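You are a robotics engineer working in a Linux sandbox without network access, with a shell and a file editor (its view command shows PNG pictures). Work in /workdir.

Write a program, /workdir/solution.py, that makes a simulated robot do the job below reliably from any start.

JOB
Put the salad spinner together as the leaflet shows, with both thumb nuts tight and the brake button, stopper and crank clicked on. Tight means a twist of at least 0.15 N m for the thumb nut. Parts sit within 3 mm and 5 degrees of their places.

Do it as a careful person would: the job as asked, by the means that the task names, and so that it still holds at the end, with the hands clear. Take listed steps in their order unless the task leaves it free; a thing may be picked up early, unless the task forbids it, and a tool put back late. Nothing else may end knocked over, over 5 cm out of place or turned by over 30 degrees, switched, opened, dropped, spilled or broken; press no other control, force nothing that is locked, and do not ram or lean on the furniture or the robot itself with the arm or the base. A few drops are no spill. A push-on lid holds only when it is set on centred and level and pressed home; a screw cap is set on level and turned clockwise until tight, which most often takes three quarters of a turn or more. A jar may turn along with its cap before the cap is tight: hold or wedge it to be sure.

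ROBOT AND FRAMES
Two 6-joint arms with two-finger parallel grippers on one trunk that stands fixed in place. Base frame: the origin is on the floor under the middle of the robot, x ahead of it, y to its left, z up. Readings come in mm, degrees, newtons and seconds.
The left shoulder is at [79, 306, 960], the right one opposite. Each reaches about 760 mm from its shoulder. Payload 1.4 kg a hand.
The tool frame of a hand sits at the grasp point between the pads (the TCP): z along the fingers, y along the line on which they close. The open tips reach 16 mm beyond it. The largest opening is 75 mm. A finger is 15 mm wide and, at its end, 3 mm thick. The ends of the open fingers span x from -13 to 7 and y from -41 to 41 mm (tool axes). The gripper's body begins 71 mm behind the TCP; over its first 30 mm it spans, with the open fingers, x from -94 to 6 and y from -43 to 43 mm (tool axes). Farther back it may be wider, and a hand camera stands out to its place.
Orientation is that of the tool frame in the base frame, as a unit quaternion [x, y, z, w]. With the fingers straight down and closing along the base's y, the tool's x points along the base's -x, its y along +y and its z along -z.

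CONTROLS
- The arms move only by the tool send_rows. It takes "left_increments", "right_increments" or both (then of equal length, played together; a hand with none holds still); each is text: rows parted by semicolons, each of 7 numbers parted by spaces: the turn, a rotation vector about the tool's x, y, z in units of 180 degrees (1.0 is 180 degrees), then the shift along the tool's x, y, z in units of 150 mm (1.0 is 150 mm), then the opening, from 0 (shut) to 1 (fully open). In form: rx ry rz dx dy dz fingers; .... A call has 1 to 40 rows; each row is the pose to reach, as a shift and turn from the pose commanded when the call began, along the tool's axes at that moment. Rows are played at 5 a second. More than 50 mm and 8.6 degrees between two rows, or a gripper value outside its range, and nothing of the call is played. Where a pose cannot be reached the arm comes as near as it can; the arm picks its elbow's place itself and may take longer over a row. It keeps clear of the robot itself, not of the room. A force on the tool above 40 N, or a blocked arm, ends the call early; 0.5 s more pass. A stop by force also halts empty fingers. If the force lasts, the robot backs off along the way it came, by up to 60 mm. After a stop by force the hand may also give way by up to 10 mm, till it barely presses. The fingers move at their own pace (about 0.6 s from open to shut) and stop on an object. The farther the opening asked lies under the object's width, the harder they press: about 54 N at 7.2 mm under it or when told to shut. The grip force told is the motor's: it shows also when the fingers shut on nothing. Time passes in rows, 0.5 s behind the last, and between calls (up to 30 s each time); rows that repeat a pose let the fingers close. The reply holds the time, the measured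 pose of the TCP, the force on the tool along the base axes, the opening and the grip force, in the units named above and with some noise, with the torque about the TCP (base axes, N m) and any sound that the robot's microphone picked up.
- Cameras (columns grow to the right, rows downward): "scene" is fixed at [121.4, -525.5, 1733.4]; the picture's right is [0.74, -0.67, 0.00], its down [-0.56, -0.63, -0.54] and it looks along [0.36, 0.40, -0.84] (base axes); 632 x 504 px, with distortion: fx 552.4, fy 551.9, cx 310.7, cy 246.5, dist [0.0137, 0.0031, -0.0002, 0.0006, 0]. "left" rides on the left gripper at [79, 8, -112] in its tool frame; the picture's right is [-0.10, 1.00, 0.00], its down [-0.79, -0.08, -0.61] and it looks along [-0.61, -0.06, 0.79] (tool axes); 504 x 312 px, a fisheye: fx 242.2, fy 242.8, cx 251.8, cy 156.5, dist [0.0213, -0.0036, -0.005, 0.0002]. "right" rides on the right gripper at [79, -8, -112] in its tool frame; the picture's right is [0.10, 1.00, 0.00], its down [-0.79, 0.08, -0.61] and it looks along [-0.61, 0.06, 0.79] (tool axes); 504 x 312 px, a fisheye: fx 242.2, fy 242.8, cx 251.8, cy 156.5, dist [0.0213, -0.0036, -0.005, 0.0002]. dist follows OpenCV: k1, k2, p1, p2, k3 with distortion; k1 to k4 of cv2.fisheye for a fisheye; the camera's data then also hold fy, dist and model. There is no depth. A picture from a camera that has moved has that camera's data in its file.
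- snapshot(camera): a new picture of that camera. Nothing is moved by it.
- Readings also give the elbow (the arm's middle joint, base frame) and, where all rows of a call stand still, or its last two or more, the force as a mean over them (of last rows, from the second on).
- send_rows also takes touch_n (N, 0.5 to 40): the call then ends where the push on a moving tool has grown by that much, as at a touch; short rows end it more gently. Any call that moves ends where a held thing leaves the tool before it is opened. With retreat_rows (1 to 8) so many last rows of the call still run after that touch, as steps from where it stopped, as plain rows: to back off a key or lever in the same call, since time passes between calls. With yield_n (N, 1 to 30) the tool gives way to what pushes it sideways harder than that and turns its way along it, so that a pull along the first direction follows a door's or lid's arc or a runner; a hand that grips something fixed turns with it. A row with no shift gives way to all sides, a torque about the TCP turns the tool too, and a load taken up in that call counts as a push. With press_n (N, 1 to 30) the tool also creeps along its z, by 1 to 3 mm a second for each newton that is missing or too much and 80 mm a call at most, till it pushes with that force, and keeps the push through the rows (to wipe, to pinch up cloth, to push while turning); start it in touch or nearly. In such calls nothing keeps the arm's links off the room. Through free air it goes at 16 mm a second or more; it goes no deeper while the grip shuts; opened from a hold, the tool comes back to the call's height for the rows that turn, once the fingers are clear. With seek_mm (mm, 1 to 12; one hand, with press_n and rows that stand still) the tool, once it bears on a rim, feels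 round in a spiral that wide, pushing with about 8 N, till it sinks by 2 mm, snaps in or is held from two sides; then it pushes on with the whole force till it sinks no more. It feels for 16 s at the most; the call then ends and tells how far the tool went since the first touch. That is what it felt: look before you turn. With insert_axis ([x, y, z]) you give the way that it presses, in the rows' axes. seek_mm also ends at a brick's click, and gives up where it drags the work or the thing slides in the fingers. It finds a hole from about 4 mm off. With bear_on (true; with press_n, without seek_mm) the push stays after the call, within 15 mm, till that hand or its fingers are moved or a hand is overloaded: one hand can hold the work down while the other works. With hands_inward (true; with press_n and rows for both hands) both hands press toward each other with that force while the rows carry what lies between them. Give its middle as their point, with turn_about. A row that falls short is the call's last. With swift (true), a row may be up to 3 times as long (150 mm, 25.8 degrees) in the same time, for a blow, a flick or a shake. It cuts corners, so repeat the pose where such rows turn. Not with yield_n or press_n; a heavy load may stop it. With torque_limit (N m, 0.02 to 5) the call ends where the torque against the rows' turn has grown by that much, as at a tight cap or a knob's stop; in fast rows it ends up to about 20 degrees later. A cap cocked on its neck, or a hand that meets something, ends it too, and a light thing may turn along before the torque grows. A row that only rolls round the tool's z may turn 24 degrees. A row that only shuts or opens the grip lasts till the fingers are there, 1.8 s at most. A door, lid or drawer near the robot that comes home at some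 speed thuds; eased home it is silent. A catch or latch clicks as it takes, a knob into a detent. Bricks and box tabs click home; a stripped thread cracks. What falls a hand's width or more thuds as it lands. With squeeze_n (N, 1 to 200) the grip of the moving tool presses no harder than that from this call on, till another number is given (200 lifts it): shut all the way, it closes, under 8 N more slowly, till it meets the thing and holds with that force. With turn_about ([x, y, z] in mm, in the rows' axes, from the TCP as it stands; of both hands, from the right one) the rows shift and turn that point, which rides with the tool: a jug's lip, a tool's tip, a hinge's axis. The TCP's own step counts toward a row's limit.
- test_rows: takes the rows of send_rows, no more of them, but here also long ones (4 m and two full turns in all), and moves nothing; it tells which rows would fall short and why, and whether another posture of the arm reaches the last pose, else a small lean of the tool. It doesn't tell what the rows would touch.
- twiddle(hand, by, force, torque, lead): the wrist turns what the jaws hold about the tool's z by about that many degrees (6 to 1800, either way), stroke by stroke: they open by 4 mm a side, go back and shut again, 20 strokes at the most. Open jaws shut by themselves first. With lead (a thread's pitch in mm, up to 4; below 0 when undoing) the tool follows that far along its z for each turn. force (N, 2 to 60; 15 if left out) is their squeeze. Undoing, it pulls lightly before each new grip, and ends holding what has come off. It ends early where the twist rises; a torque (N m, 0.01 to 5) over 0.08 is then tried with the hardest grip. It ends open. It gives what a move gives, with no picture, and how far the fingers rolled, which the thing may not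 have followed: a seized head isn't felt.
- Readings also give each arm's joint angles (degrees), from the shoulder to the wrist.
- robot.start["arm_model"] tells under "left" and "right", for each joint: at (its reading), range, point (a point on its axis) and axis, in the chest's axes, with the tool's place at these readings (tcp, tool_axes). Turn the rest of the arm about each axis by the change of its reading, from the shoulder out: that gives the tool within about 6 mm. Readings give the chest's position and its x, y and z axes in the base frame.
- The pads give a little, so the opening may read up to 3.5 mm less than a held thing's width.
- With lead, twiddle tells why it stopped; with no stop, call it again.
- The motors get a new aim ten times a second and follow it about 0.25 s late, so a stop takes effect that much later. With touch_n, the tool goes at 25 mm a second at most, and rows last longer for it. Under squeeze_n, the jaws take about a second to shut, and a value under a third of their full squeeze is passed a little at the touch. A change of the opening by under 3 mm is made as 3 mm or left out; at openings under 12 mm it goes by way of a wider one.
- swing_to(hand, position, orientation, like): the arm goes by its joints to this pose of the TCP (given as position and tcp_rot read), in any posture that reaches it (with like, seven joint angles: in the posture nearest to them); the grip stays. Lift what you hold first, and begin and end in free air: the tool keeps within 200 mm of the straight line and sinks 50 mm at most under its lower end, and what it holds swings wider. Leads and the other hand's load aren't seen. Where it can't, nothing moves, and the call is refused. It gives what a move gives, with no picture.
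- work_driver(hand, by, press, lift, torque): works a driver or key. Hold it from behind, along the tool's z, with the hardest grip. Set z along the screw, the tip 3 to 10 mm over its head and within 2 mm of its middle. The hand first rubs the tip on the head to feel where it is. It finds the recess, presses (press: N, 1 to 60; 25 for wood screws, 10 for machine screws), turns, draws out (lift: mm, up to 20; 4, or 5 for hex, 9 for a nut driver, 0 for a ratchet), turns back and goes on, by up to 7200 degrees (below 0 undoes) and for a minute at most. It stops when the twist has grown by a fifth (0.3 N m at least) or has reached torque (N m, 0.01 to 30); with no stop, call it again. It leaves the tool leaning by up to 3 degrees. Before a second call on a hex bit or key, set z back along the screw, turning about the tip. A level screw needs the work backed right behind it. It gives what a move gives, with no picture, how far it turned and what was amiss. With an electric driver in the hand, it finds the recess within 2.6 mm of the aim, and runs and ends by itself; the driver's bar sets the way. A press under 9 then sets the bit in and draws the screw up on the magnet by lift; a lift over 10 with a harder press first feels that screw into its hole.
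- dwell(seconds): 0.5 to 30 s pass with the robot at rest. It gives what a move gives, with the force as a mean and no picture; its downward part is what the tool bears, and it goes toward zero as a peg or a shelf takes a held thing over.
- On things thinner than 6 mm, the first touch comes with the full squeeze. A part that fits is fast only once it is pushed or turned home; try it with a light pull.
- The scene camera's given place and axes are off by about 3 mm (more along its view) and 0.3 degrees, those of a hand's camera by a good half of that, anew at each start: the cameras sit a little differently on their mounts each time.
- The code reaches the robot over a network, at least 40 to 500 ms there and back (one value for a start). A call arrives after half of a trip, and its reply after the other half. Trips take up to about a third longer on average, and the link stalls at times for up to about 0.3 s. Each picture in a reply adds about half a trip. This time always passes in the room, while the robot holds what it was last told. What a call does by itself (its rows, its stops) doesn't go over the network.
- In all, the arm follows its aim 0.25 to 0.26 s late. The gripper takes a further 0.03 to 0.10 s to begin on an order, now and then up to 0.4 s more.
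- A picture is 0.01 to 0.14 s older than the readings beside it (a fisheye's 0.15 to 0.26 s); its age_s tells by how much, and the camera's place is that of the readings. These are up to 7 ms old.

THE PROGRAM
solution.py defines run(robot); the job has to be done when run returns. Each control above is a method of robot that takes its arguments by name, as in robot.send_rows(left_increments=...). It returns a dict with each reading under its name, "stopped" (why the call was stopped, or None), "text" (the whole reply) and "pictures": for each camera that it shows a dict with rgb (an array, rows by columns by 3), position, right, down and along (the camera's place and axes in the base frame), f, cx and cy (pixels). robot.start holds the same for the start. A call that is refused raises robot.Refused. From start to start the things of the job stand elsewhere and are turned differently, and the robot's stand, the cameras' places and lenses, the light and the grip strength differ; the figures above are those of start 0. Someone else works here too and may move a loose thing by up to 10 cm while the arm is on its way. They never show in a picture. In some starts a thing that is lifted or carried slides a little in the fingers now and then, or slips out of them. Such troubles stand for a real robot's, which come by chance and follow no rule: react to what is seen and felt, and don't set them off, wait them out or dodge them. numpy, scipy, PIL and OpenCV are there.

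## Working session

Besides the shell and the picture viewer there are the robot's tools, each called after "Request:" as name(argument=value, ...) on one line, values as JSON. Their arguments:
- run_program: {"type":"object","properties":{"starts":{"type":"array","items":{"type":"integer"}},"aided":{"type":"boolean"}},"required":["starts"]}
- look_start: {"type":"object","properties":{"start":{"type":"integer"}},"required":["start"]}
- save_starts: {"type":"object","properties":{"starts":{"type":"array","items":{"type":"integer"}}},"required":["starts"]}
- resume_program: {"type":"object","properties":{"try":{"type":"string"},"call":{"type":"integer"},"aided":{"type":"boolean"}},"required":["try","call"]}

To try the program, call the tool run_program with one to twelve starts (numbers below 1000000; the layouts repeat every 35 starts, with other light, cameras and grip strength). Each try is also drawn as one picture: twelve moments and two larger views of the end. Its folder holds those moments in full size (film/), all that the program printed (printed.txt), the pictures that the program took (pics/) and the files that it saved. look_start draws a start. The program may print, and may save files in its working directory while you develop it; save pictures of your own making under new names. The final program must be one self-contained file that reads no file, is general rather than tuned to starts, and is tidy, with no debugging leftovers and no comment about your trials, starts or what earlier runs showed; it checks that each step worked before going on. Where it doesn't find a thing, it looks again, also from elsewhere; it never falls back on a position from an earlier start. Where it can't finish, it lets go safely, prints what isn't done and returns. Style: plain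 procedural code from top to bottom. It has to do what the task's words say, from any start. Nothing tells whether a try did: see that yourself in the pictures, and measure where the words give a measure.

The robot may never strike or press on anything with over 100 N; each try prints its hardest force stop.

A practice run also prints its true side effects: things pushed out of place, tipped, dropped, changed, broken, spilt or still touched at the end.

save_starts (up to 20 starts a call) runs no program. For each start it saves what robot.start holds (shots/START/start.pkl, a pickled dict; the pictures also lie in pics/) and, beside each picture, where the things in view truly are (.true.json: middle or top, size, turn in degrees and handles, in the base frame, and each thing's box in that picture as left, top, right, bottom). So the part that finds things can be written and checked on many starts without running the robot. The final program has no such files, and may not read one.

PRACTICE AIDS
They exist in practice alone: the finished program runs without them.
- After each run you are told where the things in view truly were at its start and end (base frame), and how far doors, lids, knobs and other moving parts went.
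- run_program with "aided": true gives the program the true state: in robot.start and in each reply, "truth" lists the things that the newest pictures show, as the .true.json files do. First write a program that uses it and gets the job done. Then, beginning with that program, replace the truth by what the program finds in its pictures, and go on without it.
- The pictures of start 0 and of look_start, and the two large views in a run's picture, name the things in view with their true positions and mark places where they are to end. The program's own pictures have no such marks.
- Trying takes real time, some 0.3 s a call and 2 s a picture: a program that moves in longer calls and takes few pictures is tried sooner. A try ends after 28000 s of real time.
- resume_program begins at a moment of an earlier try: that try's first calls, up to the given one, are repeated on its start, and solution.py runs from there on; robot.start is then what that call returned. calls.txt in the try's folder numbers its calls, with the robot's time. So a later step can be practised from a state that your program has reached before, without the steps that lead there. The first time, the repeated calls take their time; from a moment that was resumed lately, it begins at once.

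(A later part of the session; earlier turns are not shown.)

View /tmp/a.png

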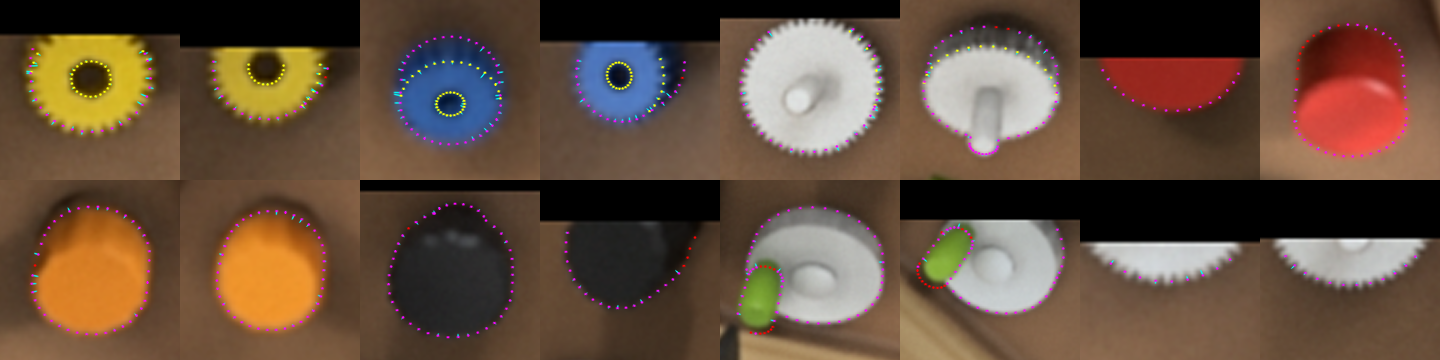

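```bash
cd /workdir; ls; ls dev runs; cat dev/k.py dev/c.py
```

```text
__pycache__
dev
pics
runs
shots
solution.py
start0
tab.py
dev:
allviews.pkl
c.py
f.py
k.py
kin0.py
lib.py
lidviews.pkl
m0.py
mk.sh
mont.py
rec.py
s.py
t1.py
t2.py
t3.py
t4.py
t5.py
t6.py
t7.py
t8.py
t9.py
v17.pkl
x2.py
x3.py

runs:
003_start4
004_start17
005_start17
006_start17
007_start17
import math

import cv2
import numpy as np
from scipy import ndimage
from scipy.spatial import ConvexHull
from scipy.spatial.transform import Rotation

# ---------------------------------------------------------------- poses

DOWN = np.diag([-1.0, 1.0, -1.0])
UP = np.array([0.0, 0.0, 1.0])


def rot(axis, degrees):
    c, s = math.cos(math.radians(degrees)), math.sin(math.radians(degrees))
    if axis == "x":
        return np.array([[1, 0, 0], [0, c, -s], [0, s, c]])
    if axis == "y":
        return np.array([[c, 0, s], [0, 1, 0], [-s, 0, c]])
    return np.array([[c, -s, 0], [s, c, 0], [0, 0, 1]])


def pose(point=(0, 0, 0), axes=None):
    T = np.eye(4)
    T[:3, 3] = point
    if axes is not None:
        T[:3, :3] = axes
    return T


def inverse(T):
    return pose(-T[:3, :3].T @ T[:3, 3], T[:3, :3].T)


def apply(T, points):
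    return np.asarray(points, float) @ T[:3, :3].T + T[:3, 3]


def turn_matrix(vector):
    return cv2.Rodrigues(np.radians(np.asarray(vector, float)))[0]


def turn_vector(axes):
    return Rotation.from_matrix(axes).as_rotvec(degrees=True)


def shifted(T, shift):
    return pose(T[:3, 3] + shift, T[:3, :3])


def nudged(T, step):
    """T shifted by step[:3] and turned about its own origin by step[3:], in its parent's axes."""
    return pose(T[:3, 3] + step[:3], turn_matrix(step[3:]) @ T[:3, :3])


def difference(A, B):
    """The step that nudges B to A."""
    return np.r_[A[:3, 3] - B[:3, 3], turn_vector(A[:3, :3] @ B[:3, :3].T)]


def wrap(degrees):
    return (degrees + 180.0) % 360.0 - 180.0


def bearing(vector):
    return math.degrees(math.atan2(vector[1], vector[0]))


def hand_axes(heading, tilt):
    """Fingers down, leaning by tilt toward heading, with the camera behind them."""
    return rot("z", heading) @ rot("y", -tilt) @ DOWN


# ---------------------------------------------------------------- arm geometry

ARM_BASE = {"left": np.array([60.0, 300.0, 960.0]), "right": np.array([60.0, -300.0, 960.0])}
LINKS = np.array([[0, 0, 0], [20, 0, 0], [0, 0, 264], [245, 0, 60], [0, 0, -74], [0, 0, 0]], float)
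JOINT_AXES = "zyyyxz"
TCP_IN_WRIST = pose([-44.0, 0.0, -166.3], DOWN)
JOINT_LOW = np.array([-148.0, -88.0, -88.0, -178.0, -88.0, -118.0])
JOINT_HIGH = np.array([148.0, 118.0, 85.0, -2.0, 88.0, 118.0])


def joints_of(reply, hand):
    """The six joint readings, counted about the base's axes from the arm's square posture."""
    a = reply[hand + "_joint angles"]
    side = 1.0 if hand == "right" else -1.0
    return np.array([side * a[0], a[1], a[3] - 90.0, a[4] - 90.0, side * (90.0 - a[5]), -side * a[6]])


def chain(hand, q):
    """The TCP's pose, and a point on each joint's axis with that axis."""
    point, axes, points, spins = ARM_BASE[hand], np.eye(3), [], []
    for link, name, angle in zip(LINKS, JOINT_AXES, q):
        point = point + axes @ link
        points.append(point)
        spins.append(axes[:, "xyz".index(name)])
        axes = axes @ rot(name, angle)
    return pose(point, axes) @ TCP_IN_WRIST, np.array(points), np.array(spins)


def forward(hand, q):
    return chain(hand, q)[0]


def jacobian(hand, q):
    """Shift (mm) and turn (degrees) of the TCP for one degree of each joint."""
    T, points, spins = chain(hand, q)
    return np.vstack([np.radians(np.cross(spins, T[:3, 3] - points)).T, spins.T])


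def solve_joints(hand, T):
    """The elbow-up joint angles for a pose of the TCP, or None beyond the arm's length."""
    wrist = T @ inverse(TCP_IN_WRIST)
    w = wrist[:3, 3] - ARM_BASE[hand]
    swing = bearing(w)
    m = rot("z", -swing) @ wrist[:3, :3]
    pitch = math.atan2(m[0, 2], m[2, 2])
    side = -math.asin(max(-1.0, min(1.0, m[1, 2])))
    roll = math.atan2(m[1, 0], m[1, 1])
    out = math.hypot(w[0], w[1]) - 20.0 + 74.0 * math.sin(pitch)
    up = w[2] + 74.0 * math.cos(pitch)
    upper, fore, span = 264.0, math.hypot(245.0, 60.0), math.hypot(out, up)
    if not upper - fore + 30.0 < span < upper + fore:
        return None
    bend = math.acos((span ** 2 - upper ** 2 - fore ** 2) / (2 * upper * fore))
    shoulder = math.atan2(out, up) - math.atan2(fore * math.sin(bend), upper + fore * math.cos(bend))
    elbow = bend - math.atan2(245.0, 60.0)
    return np.r_[swing, np.degrees([shoulder, elbow, pitch - shoulder - elbow, side, roll])]


# ---------------------------------------------------------------- cameras

def camera_pose(picture):
    axes = np.column_stack([picture["right"], picture["down"], picture["along"]]).astype(float)
    u, _, vt = np.linalg.svd(axes)
    return pose(picture["position"], u @ vt)


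def lens_curve(picture, angle):
    k, a2 = picture["dist"], angle * angle
    return angle * (1 + a2 * (k[0] + a2 * (k[1] + a2 * (k[2] + a2 * k[3]))))


def project(picture, points):
    """Pixels of points given in a hand camera's axes."""
    points = np.asarray(points, float)
    side = np.maximum(np.hypot(points[..., 0], points[..., 1]), 1e-9)
    scale = lens_curve(picture, np.minimum(np.arctan2(side, points[..., 2]), 1.5)) / side
    return np.stack([picture["cx"] + picture["f"] * scale * points[..., 0],
                     picture["cy"] + picture["fy"] * scale * points[..., 1]], -1)


def sight_lines(picture, pixels):
    """Unit directions of pixels, in a hand camera's axes."""
    pixels = np.asarray(pixels, float)
    x, y = (pixels[..., 0] - picture["cx"]) / picture["f"], (pixels[..., 1] - picture["cy"]) / picture["fy"]
    radius = np.maximum(np.hypot(x, y), 1e-9)
    table = np.linspace(0, 1.5, 300)
    angle = np.interp(radius, lens_curve(picture, table), table)
    return np.stack([np.sin(angle) * x / radius, np.sin(angle) * y / radius, np.cos(angle)], -1)
```

```bash
cd /workdir; cat dev/s.py dev/f.py dev/lib.py dev/m0.py dev/rec.py dev/mk.sh
```

```text
# ---------------------------------------------------------------- solid models

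def circle(radius, x=0.0, y=0.0):
    angles = np.linspace(0, 2 * math.pi, 24 if radius < 8 else 36 if radius < 30 else 96, endpoint=False)
    return np.column_stack([x + radius * np.cos(angles), y + radius * np.sin(angles)])


def rounded_box(x0, x1, y0, y1, near=0.0, far=None):
    """A rectangle's outline, with the corners at x0 rounded by near and those at x1 by far."""
    far = near if far is None else far
    points = []
    for k, (x, y, radius) in enumerate([(x1, y1, far), (x0, y1, near), (x0, y0, near), (x1, y0, far)]):
        middle = np.array([x - radius * (1 if k in (0, 3) else -1), y - radius * (1 if k < 2 else -1)])
        for angle in np.radians(90 * k + np.linspace(0, 90, 7 if radius else 1)):
            points.append(middle + radius * np.array([math.cos(angle), math.sin(angle)]))
    return np.array(points)


def solid(colour, outline, bottom, top, upper_outline=None, edges="so"):
    """An upright convex solid. Edges to fit: s its silhouette, o the rim of its top, m a mere mark at its top."""
    upper_outline = outline if upper_outline is None else upper_outline
    n = len(outline)
    low, high = np.c_[outline, np.full(n, bottom)], np.c_[upper_outline, np.full(n, top)]
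    normals = np.vstack([np.cross(np.roll(low, -1, 0) - low, high - low), UP, -UP])
    normals /= np.linalg.norm(normals, axis=1, keepdims=True)
    offsets = np.r_[np.sum(normals[:n] * low, 1), top, -bottom]
    index = np.arange(n)
    starts, ends = np.vstack([high, low, low]), np.vstack([np.roll(high, -1, 0), np.roll(low, -1, 0), high])
    faces = np.vstack([np.c_[index, np.full(n, n)], np.c_[index, np.full(n, n + 1)], np.c_[index, np.roll(index, 1)]])
    counts = np.maximum(1, np.round(np.linalg.norm(ends - starts, axis=1) / 4.0)).astype(int)
    edge = np.repeat(np.arange(3 * n), counts)
    share = np.concatenate([(np.arange(count) + 0.5) / count for count in counts])
    return {"colour": colour, "edges": edges, "normals": normals, "offsets": offsets,
            "corners": np.vstack([low, high]), "middle": high.mean(0) - UP * min(1.0, (top - bottom) / 2),
            "points": starts[edge] + (ends - starts)[edge] * share[:, None], "along": (ends - starts)[edge],
            "faces": faces[edge], "on_rim": edge < n}


def screen(corners):
    """A convex piece of the gripper, which only hides things."""
    planes = ConvexHull(corners).equations
    return {"colour": "hand", "edges": "", "normals": planes[:, :3], "offsets": -planes[:, 3],
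            "corners": np.array(corners, float)}


def finger_solids(side):
    tip = [(x, y, z) for x, y, z in [(7, -1, 18), (7, 3.5, 18), (-4, -1, 18), (-4, 3.5, 18),
                                     (9, -1, -4), (9, 7.5, -4), (-24, -1, -4), (-24, 5, -4)]]
    root = tip[4:] + [(10, 25, -53), (10, 25, -70), (10, -1, -70), (-94, -1, -70), (-94, 12, -70), (-50, -1, -28)]
    return [screen([(x, side * y, z) for x, y, z in piece]) for piece in (tip, root)]


FINGERS = {side: finger_solids(side) for side in (-1, 1)}
PALM = [screen([(x, y, z) for x in (-94, 10) for y in (-62, 62) for z in (-150, -63)])]


def first_hits(scene, lines):
    """For sight lines from the camera: the depth of the first solid met, its colour and its number."""
    depth, number = np.full(len(lines), np.inf), np.full(len(lines), -1)
    colours = []
    for solids, T in scene:
        eye, local = inverse(T)[:3, 3], lines @ T[:3, :3]
        for piece in solids:
            colours.append(piece["colour"])
            if "m" in piece["edges"]:
                continue
            middle = piece["corners"].mean(0)
            reach = np.sum((piece["corners"] - middle) ** 2, 1).max()
            near = np.flatnonzero(np.sum((middle - eye) ** 2) - (local @ (middle - eye)) ** 2 < reach)
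            slope = local[near] @ piece["normals"].T
            slope[slope == 0] = 1e-12
            crossing = (piece["offsets"] - piece["normals"] @ eye) / slope
            enter = np.where(slope < 0, crossing, 0).max(1, initial=0)
            leave = np.where(slope > 0, crossing, np.inf).min(1, initial=np.inf)
            hit = (enter < leave) & (enter < depth[near])
            depth[near[hit]], number[near[hit]] = enter[hit], len(colours) - 1
    return depth, np.array(colours + [""])[number], number


def visible_edges(picture, solids, T, others):
    """Sample points on the edges of a model that the camera sees; T and the others' poses are in its axes."""
    eye = inverse(T)[:3, 3]
    found = {"point": [], "out": [], "crease": [], "colour": [], "source": []}
    for k, piece in enumerate(solids):
        if not piece["edges"]:
            continue
        facing = (piece["normals"] @ eye > piece["offsets"])[piece["faces"]]
        silhouette = (facing[:, 0] != facing[:, 1]) & ("s" in piece["edges"])
        crease = piece["on_rim"] & facing[:, 1] & (("m" in piece["edges"]) | (facing[:, 0] & ("o" in piece["edges"])))
        chosen = np.flatnonzero(silhouette | crease)
        out = np.cross(piece["points"][chosen] - eye, piece["along"][chosen])
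        middle = np.where(crease[chosen, None], piece["points"][piece["on_rim"]].mean(0), piece["middle"])
        out *= np.sign(np.sum(out * (piece["points"][chosen] - middle), 1))[:, None]
        found["point"].append(piece["points"][chosen])
        found["out"].append(out / np.maximum(np.linalg.norm(out, axis=1, keepdims=True), 1e-9))
        found["crease"].append(crease[chosen])
        found["colour"].append(np.full(len(chosen), piece["colour"], dtype="U8"))
        found["source"].append(np.c_[np.full(len(chosen), k), chosen])
    found = {key: np.concatenate(value) for key, value in found.items()}
    seen = apply(T, found["point"])
    distance = np.linalg.norm(seen, axis=1)
    pixel = project(picture, seen)
    normal = project(picture, seen + 0.2 * found["out"] @ T[:3, :3].T) - pixel
    normal /= np.maximum(np.linalg.norm(normal, axis=1, keepdims=True), 1e-9)
    probes = np.concatenate([pixel + step * normal for step in (-2.0, -0.5, 0.5, 2.5)])
    depth, colour, number = (a.reshape(4, -1) for a in first_hits([(solids, T)] + others, sight_lines(picture, probes)))
    height, width = picture["rgb"].shape[:2]
    good = np.all((pixel > 3) & (pixel < (width - 4, height - 4)), 1) & (seen[:, 2] > 0.46 * distance)
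    good &= (depth[2] > distance - 3) & ~np.any((colour == "hand") & (depth < distance + 12), 0)
    good &= found["crease"] | ((colour[1] == found["colour"]) & (colour[2] != found["colour"]) & (colour[3] != found["colour"]))
    good &= ~found["crease"] | ((depth[0] > distance - 6) & (depth[3] > distance - 6))
    found.update(pixel=pixel, normal=normal, behind=colour[3])
    return {key: value[good] for key, value in found.items()}


# ---------------------------------------------------------------- colours and edges

# Each colour is a stretch in the plane of log(red / green) and log(blue / green), from glossy to deep.
COLOURS = {
    "green": ((-0.36, -0.34), (-1.3, -1.2)), "lime": ((-0.16, -0.6), (-0.3, -1.7)),
    "yellow": ((0.1, -0.72), (0.2, -1.9)), "orange": ((0.42, -0.76), (0.65, -1.6)),
    "red": ((0.62, -0.1), (1.7, -0.35)), "blue": ((-0.2, 0.25), (-1.0, 0.8)),
    "brown": ((0.2, -0.17), (0.38, -0.42)), "white": ((0.0, 0.0), (0.01, -0.04)),
    "black": ((0.0, 0.02), (0.01, -0.03)), "steel": ((0.0, 0.0), (0.01, -0.04)),
}


def balanced(rgb):
    """The picture with the gripper's grey made neutral and the bright areas brought to one level."""
    image = rgb.astype(np.float32)
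    grey = image[272:304, 190:320].mean((0, 1)) + 20.0
    image *= grey.mean() / grey
    return image * (180.0 / max(60.0, float(np.percentile(image[:240, 30:474].max(2), 85))))


def likeness(colour, rgb):
    """From 0 to 1: how much balanced pixels look like the colour."""
    logs = np.log(np.maximum(rgb, 0) + 8.0)
    start, end = np.array(COLOURS[colour])
    offset, way = np.stack([logs[..., 0] - logs[..., 1], logs[..., 2] - logs[..., 1]], -1) - start, end - start
    offset -= np.clip(offset @ way / (way @ way), 0, 1)[..., None] * way
    match = np.exp(-np.sum(offset ** 2, -1) / (2 * 0.11 ** 2))
    if colour == "white":
        match *= np.clip((rgb.max(-1) - 55.0) / 35.0, 0, 1)
    if colour == "black":
        match *= np.clip((115.0 - rgb.max(-1)) / 35.0, 0, 1)
    return match


def sample(image, pixels):
    pixels = pixels.astype(np.float32)
    return cv2.remap(image, pixels[..., 0], pixels[..., 1], cv2.INTER_CUBIC, borderMode=cv2.BORDER_REPLICATE)


def find_edges(image, edges, reach):
    """How far along its normal the picture's edge lies from each model edge point, and a weight for it."""
    steps = np.arange(-reach - 3.0, reach + 3.25, 0.5)
    profile = sample(image, edges["pixel"][:, None] + steps[:, None] * edges["normal"][:, None])
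    slope = np.linalg.norm(profile[:, 7:-5] - profile[:, 5:-7], axis=2)
    before, after = (np.linalg.norm(profile[:, a:len(steps) - 12 + a] - profile[:, a - 2:len(steps) - 14 + a], axis=2) for a in (6, 8))
    steps = steps[6:-6]
    trust = np.ones_like(slope)
    for colour in set(edges["colour"][~edges["crease"]]):
        rows = (edges["colour"] == colour) & ~edges["crease"]
        match = likeness(colour, profile[rows])
        level = profile[rows].max(2)
        darker = np.clip(3.5 - 5 * level[:, 9:-3] / (level[:, 3:-9] + 1), 0, 1) * (colour == "green")
        outside = np.minimum(match[:, 11:-1], match[:, 9:-3]) * (1 - darker)
        trust[rows] = np.clip(np.maximum(match[:, 1:-11], match[:, 3:-9]) - outside, 0, 1)
    trust[edges["crease"]] = np.abs(steps) <= (2.0 if reach <= 3 else -1.0)
    score = np.minimum(slope, 30.0) * trust * (slope >= before) * (slope > after) * (1 - 0.4 * np.abs(steps) / reach)
    rows, best = np.arange(len(score)), score.argmax(1)
    peak, low, high = slope[rows, best], before[rows, best], after[rows, best]
    offset = steps[best] + 0.25 * (high - low) / np.maximum(2 * peak - low - high, 1e-6)
    weight = np.clip((peak - 4.0) / 10.0, 0, 1) * np.clip(2 * trust[rows, best] - 0.4, 0, 1) * (score[rows, best] > 0)
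    return np.where(weight > 0, offset, 0.0), weight


def fit(view, models, place, spread, start=None, reaches=(10, 6, 3, 2, 2), others=()):
    """Fits models to the picture's edges.

    place(x) gives their poses in the camera's axes, and spread how far each x may lie from zero.
    Returns x, its covariance, and for each model the share and the count of its outline that was found.
    """
    picture, spread = view["picture"], np.asarray(spread, float)
    x = np.zeros(len(spread)) if start is None else np.array(start, float)
    for reach in reaches:
        poses, matches = place(x), []
        for k, solids in enumerate(models):
            rest = [pair for i, pair in enumerate(zip(models, poses)) if i != k] + list(others) + view["hand"]
            edges = visible_edges(picture, solids, poses[k], rest)
            offset, weight = find_edges(view["image"], edges, reach) if len(edges["pixel"]) else (np.zeros(0),) * 2
            matches.append((edges, edges["pixel"] + offset[:, None] * edges["normal"], weight))
        weights = np.concatenate([weight for _, _, weight in matches])

        def misfit(x):
            return np.concatenate([np.sum((project(picture, apply(T, edges["point"])) - target) * edges["normal"], 1)
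                                   for T, (edges, target, _) in zip(place(x), matches)])

        error = misfit(x)
        slopes = np.column_stack([(misfit(x + 0.01 * unit) - error) / 0.01 for unit in np.eye(len(x))])
        step = np.zeros(len(x))
        for scale in (0.6, 0.35, 0.25, 0.25):
            trust = weights / (1 + ((error + slopes @ step) / (scale * reach)) ** 2) ** 2 / (0.3 * reach) ** 2
            information = slopes.T @ (slopes * trust[:, None]) + np.diag(spread ** -2)
            step = -np.linalg.solve(information, slopes.T @ (trust * error) + x / spread ** 2)
        x = x + step
    agree = np.split((np.abs(misfit(x)) < 1.0) & (weights > 0.2), np.cumsum([len(m[2]) for m in matches])[:-1])
    outlines = [found[~edges["crease"]] for found, (edges, _, _) in zip(agree, matches)]
    view["matches"] = matches
    return x, np.linalg.inv(information), [(found.sum() / max(len(found), 1), int(found.sum())) for found in outlines]
import os
D=os.path.dirname(os.path.abspath(__file__))
exec(''.join(open(D+'/'+f).read() for f in ('k.py','c.py','s.py','f.py')))
import pickle,time,json
np.set_printoptions(precision=2,suppress=True,linewidth=200)
def _m(s):
    A=np.array([[s*0.0975,-0.7868,-0.6094,79.0],[0.9952,s*0.077,s*0.06,-s*7.9],[0,-0.6123,0.7906,-112.3],[0,0,0,1]])
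    u,_,vt=np.linalg.svd(A[:3,:3]); A[:3,:3]=u@vt; return A
MOUNT={'right':_m(1),'left':_m(-1)}
def mkview(v):
    h=v['hand'];g=v['reply'][h+'_finger_gap'];I=inverse(MOUNT[h])
    return dict(picture=v['pic'],image=balanced(v['pic']['rgb']),hand=[(FINGERS[s],I@pose([0,s*g/2,0])) for s in(-1,1)]+[(PALM,I)],camera=camera_pose(v['pic']),side=h,q=joints_of(v['reply'],h))
def draw(view,sc=3,box=None,size=None):
    im=np.clip(view['image'],0,255).astype(np.uint8)
    P=np.vstack([m[0]['pixel'] for m in view['matches']])
    if box is None:
        c=(P.min(0)+P.max(0))/2; r=(P.max(0)-P.min(0)).max()/2+8; box=(c[0]-r,c[1]-r,c[0]+r,c[1]+r)
    if size: sc=size/(box[2]-box[0])
    A=np.array([[sc,0,-sc*box[0]],[0,sc,-sc*box[1]]])
    im=cv2.warpAffine(im,A,(int(round(sc*(box[2]-box[0]))),int(round(sc*(box[3]-box[1])))),flags=cv2.INTER_CUBIC)
    for e,t,w in view['matches']:
        for p,q,ww,cr in zip(e['pixel'],t,w,e['crease']):
            a=((p-box[:2])*sc*16).astype(int);b=((q-box[:2])*sc*16).astype(int)
            if ww>.2: cv2.line(im,tuple(a),tuple(b),(0,255,255),1,cv2.LINE_AA,4)
            cv2.circle(im,tuple(a),10,((255,255,0) if cr else (255,0,255)) if ww>.2 else (255,0,0),-1,cv2.LINE_AA,4)
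    return im
def sheet(ims,cols,out='/tmp/a.png'):
    h=max(i.shape[0] for i in ims);w=max(i.shape[1] for i in ims)
    W=np.zeros((h*((len(ims)+cols-1)//cols),w*cols,3),np.uint8)
    for k,i in enumerate(ims): W[h*(k//cols):h*(k//cols)+i.shape[0],w*(k%cols):w*(k%cols)+i.shape[1]]=i
    cv2.imwrite(out,W[:,:,::-1])
def rectify(view,T,x0,x1,y0,y1,z,res):
    X,Y=np.meshgrid(np.arange(x0,x1,res),np.arange(y1,y0,-res)); P=apply(T,np.stack([X,Y,X*0+z],-1))
    uv=project(view['picture'],P); im=sample(view['image'],uv)
    d=P.reshape(-1,3)/np.linalg.norm(P.reshape(-1,3),axis=1)[:,None]
    ok=(first_hits(view['hand'],d)[2]<0).reshape(X.shape)&(uv>1).all(-1)&(uv<(502,310)).all(-1)
    return im,ok
def grid(im,x0,x1,y0,y1,res,st):
    im=np.clip(im,0,255).astype(np.uint8).copy()
    for x in np.arange(math.ceil(x0/st)*st,x1,st):
        u=int(round((x-x0)/res)); cv2.putText(im,'%d'%x,(u-8,10),0,.33,(255,255,255))
        for y in np.arange(math.ceil(y0/st)*st,y1,st):
            v=int(round((y1-y)/res)); cv2.circle(im,(u,v),1,(255,0,255),-1); cv2.putText(im,'%d'%y,(0,v+3),0,.33,(255,255,255))
    return im

def bundle(views,build,P,free,rounds=4,spread=(15,15,15,5,5,5),verbose=True,others=lambda w:(),reaches=(3,2,2),fixpose=False):
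    """views carry 'T' (model pose in the camera); refines P[free] and the poses"""
    for it in range(rounds):
        M=build(P); Ms=[build({**P,k:P[k]+.003}) for k in free]; H=np.eye(len(free))*.3; g=np.zeros(len(free)); E=[]
        for w in views:
            T0=w['T']
            x,cov,q=fit(w,[M],lambda x:[T0@nudged(np.eye(4),x)],np.array(spread)*(1e-4 if fixpose else 1),reaches=reaches,others=others(w)); T=w['T']=T0@nudged(np.eye(4),x); w['q_']=q[0]; w['cov']=cov
            e,t,wt=w['matches'][0]
            if len(wt)<8: continue
            def res(M,T):
                pts=np.array([M[a]['points'][min(b,len(M[a]['points'])-1)] for a,b in e['source']])
                return np.sum((project(w['picture'],apply(T,pts))-t)*e['normal'],1)
            r=res(M,T); A=np.column_stack([(res(m,T)-r)/.003 for m in Ms]); A[np.abs(A)>20]=0
            B=np.column_stack([(res(M,T@nudged(np.eye(4),.01*u))-r)/.01 for u in np.eye(6)])
            W=wt/(1+(r/.6)**2)**2/.25
            BB=B.T@(B*W[:,None])+np.diag((np.array(spread,float)*(1e-4 if fixpose else 1))**-2); AB=A.T@(B*W[:,None]); K=AB@np.linalg.inv(BB)
            H+=A.T@(A*W[:,None])-K@AB.T; g+=A.T@(W*r)-K@(B.T@(W*r)); E+=list(np.abs(r[wt>.5]))
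        d=-np.linalg.solve(H,g)
        for k,v in zip(free,d): P[k]+=v
    if verbose: print('median',round(np.median(E),3),'share',np.mean([w['q_'][0] for w in views]).round(2),{k:'%.2f+-%.2f'%(P[k],s) for k,s in zip(free,np.sqrt(np.diag(np.linalg.inv(H))))})
    return P
from scipy.optimize import least_squares
def grav(h,q):
    T,pts,sp=chain(h,q); return np.array([0,np.hypot(*(pts[3]-pts[1])[:2])*.014+np.hypot(*(pts[2]-pts[1])[:2])*.018,0,0,0,0])
def calcam(h,x,q): return forward(h,q+x[:6]+x[12]*(grav(h,q)-[0,9,0,0,0,0]))@nudged(np.eye(4),x[6:12])@MOUNT[h]
def calib(h,W,TW,sig=(.5,.5,.3,.3)):
    Q=[solve_joints(h,w['camera']@inverse(MOUNT[h])) for w in W]; S=np.r_[[3]*6,[1.5]*3,[.2]*3,.1,sig]
    def res(x,raw=False):
        TL=nudged(TW,np.r_[x[13:16],0,0,x[16]]); out=[]
        for w,q in zip(W,Q):
            d=difference(inverse(w['T'])@inverse(calcam(h,x,q))@TL,np.eye(4))
            out.append(d if raw else np.linalg.solve(np.linalg.cholesky(w['cov']+np.diag([.6,.5,.3,.1,.1,.1])**2),d))
        return np.array(out) if raw else np.r_[np.concatenate(out),x/S]
    x=least_squares(res,np.zeros(17),x_scale=S,loss='soft_l1').x; print('cal',x,'rms',res(x,True).std(0)); return x
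def mosaic(W,TW,x0,x1,y0,y1,z,res,st=10,gain=1):
    A=[rectify(w,inverse(w['true'])@TW,x0,x1,y0,y1,z,res) for w in W]
    im=np.nanmedian(np.array([np.where(o[...,None],i,np.nan) for i,o in A]),0)
    im=grid(np.nan_to_num(im)*gain,x0,x1,y0,y1,res,st); cv2.putText(im,'z%g'%z,(im.shape[1]-40,im.shape[0]-5),0,.4,(255,255,0)); return im
import warnings; warnings.simplefilter('ignore')

CMD={}; OPEN={'left':1.0,'right':1.0}
def rows_text(hand,poses,openings):
    out=[]
    for T,o in zip(poses,openings):
        D=inverse(CMD[hand])@T
        out.append(' '.join('%.6f'%v for v in (*turn_vector(D[:3,:3])/180,*D[:3,3]/150,o)))
    return '; '.join(out)
def play(robot,hand,poses,opening=None,**k):
    if opening is not None: OPEN[hand]=opening
    for i in range(0,len(poses),40):
        part=poses[i:i+40]
        r=robot.send_rows(**{hand+'_increments':rows_text(hand,part,[OPEN[hand]]*len(part))},**k)
        CMD[hand]=part[-1]
        robot.note(cmd=CMD[hand].copy(),hand=hand)
        if r['stopped']: print('STOP',r['stopped']); break
    return r
def swing(robot,hand,T):
    r=robot.swing_to(hand=hand,position=T[:3,3].tolist(),orientation=Rotation.from_matrix(T[:3,:3]).as_quat().tolist()); CMD[hand]=T; return r
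def line(A,B,mm=30,deg=6):
    d=difference(B,A); n=int(math.ceil(1.5*max(np.linalg.norm(d[:3])/mm,np.linalg.norm(d[3:])/deg)))+1
    return [nudged(A,d*(0.5-0.5*math.cos(math.pi*(i+1)/n))) for i in range(n)]
def dither(hand,T,amp=1.5,n=8):
    q=solve_joints(hand,T)
    return [forward(hand,q+np.array([.5,.5,-.7,1,1,1])*amp*(1-i/n)*(-1)**i) for i in range(n)]+[T]
def ok(hand,T,m=4):
    q=solve_joints(hand,T)
    return q is not None and np.all(q>JOINT_LOW+m) and np.all(q<JOINT_HIGH-m) and q[2]>-62
def measured(r,hand): return pose(r[hand+'_position'],Rotation.from_quat(r[hand+'_tcp_rot']).as_matrix())
import pickle, time
class Rec:
    """development wrapper: logs every call"""
    def __init__(s,robot):
        s.r=robot; s.Refused=robot.Refused; s.start=robot.start; s.log=[dict(name='start',args={},reply=robot.start)]
    def __getattr__(s,n):
        f=getattr(s.r,n)
        def g(**k):
            rep=f(**k); s.log.append(dict(name=n,args=k,reply=rep)); return rep
        return g
    def note(s,**k): s.log[-1].setdefault('note',{}).update(k)
    def save(s): pickle.dump(s.log,open('log.pkl','wb'))
#!/bin/bash
# usage: mk.sh files... ; concatenates dev sources into solution.py
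cd /workdir/dev; cat "$@" | sed '/^from rec import Rec/{r rec.py
d}' > ../solution.py; python3 -m py_compile ../solution.py
```

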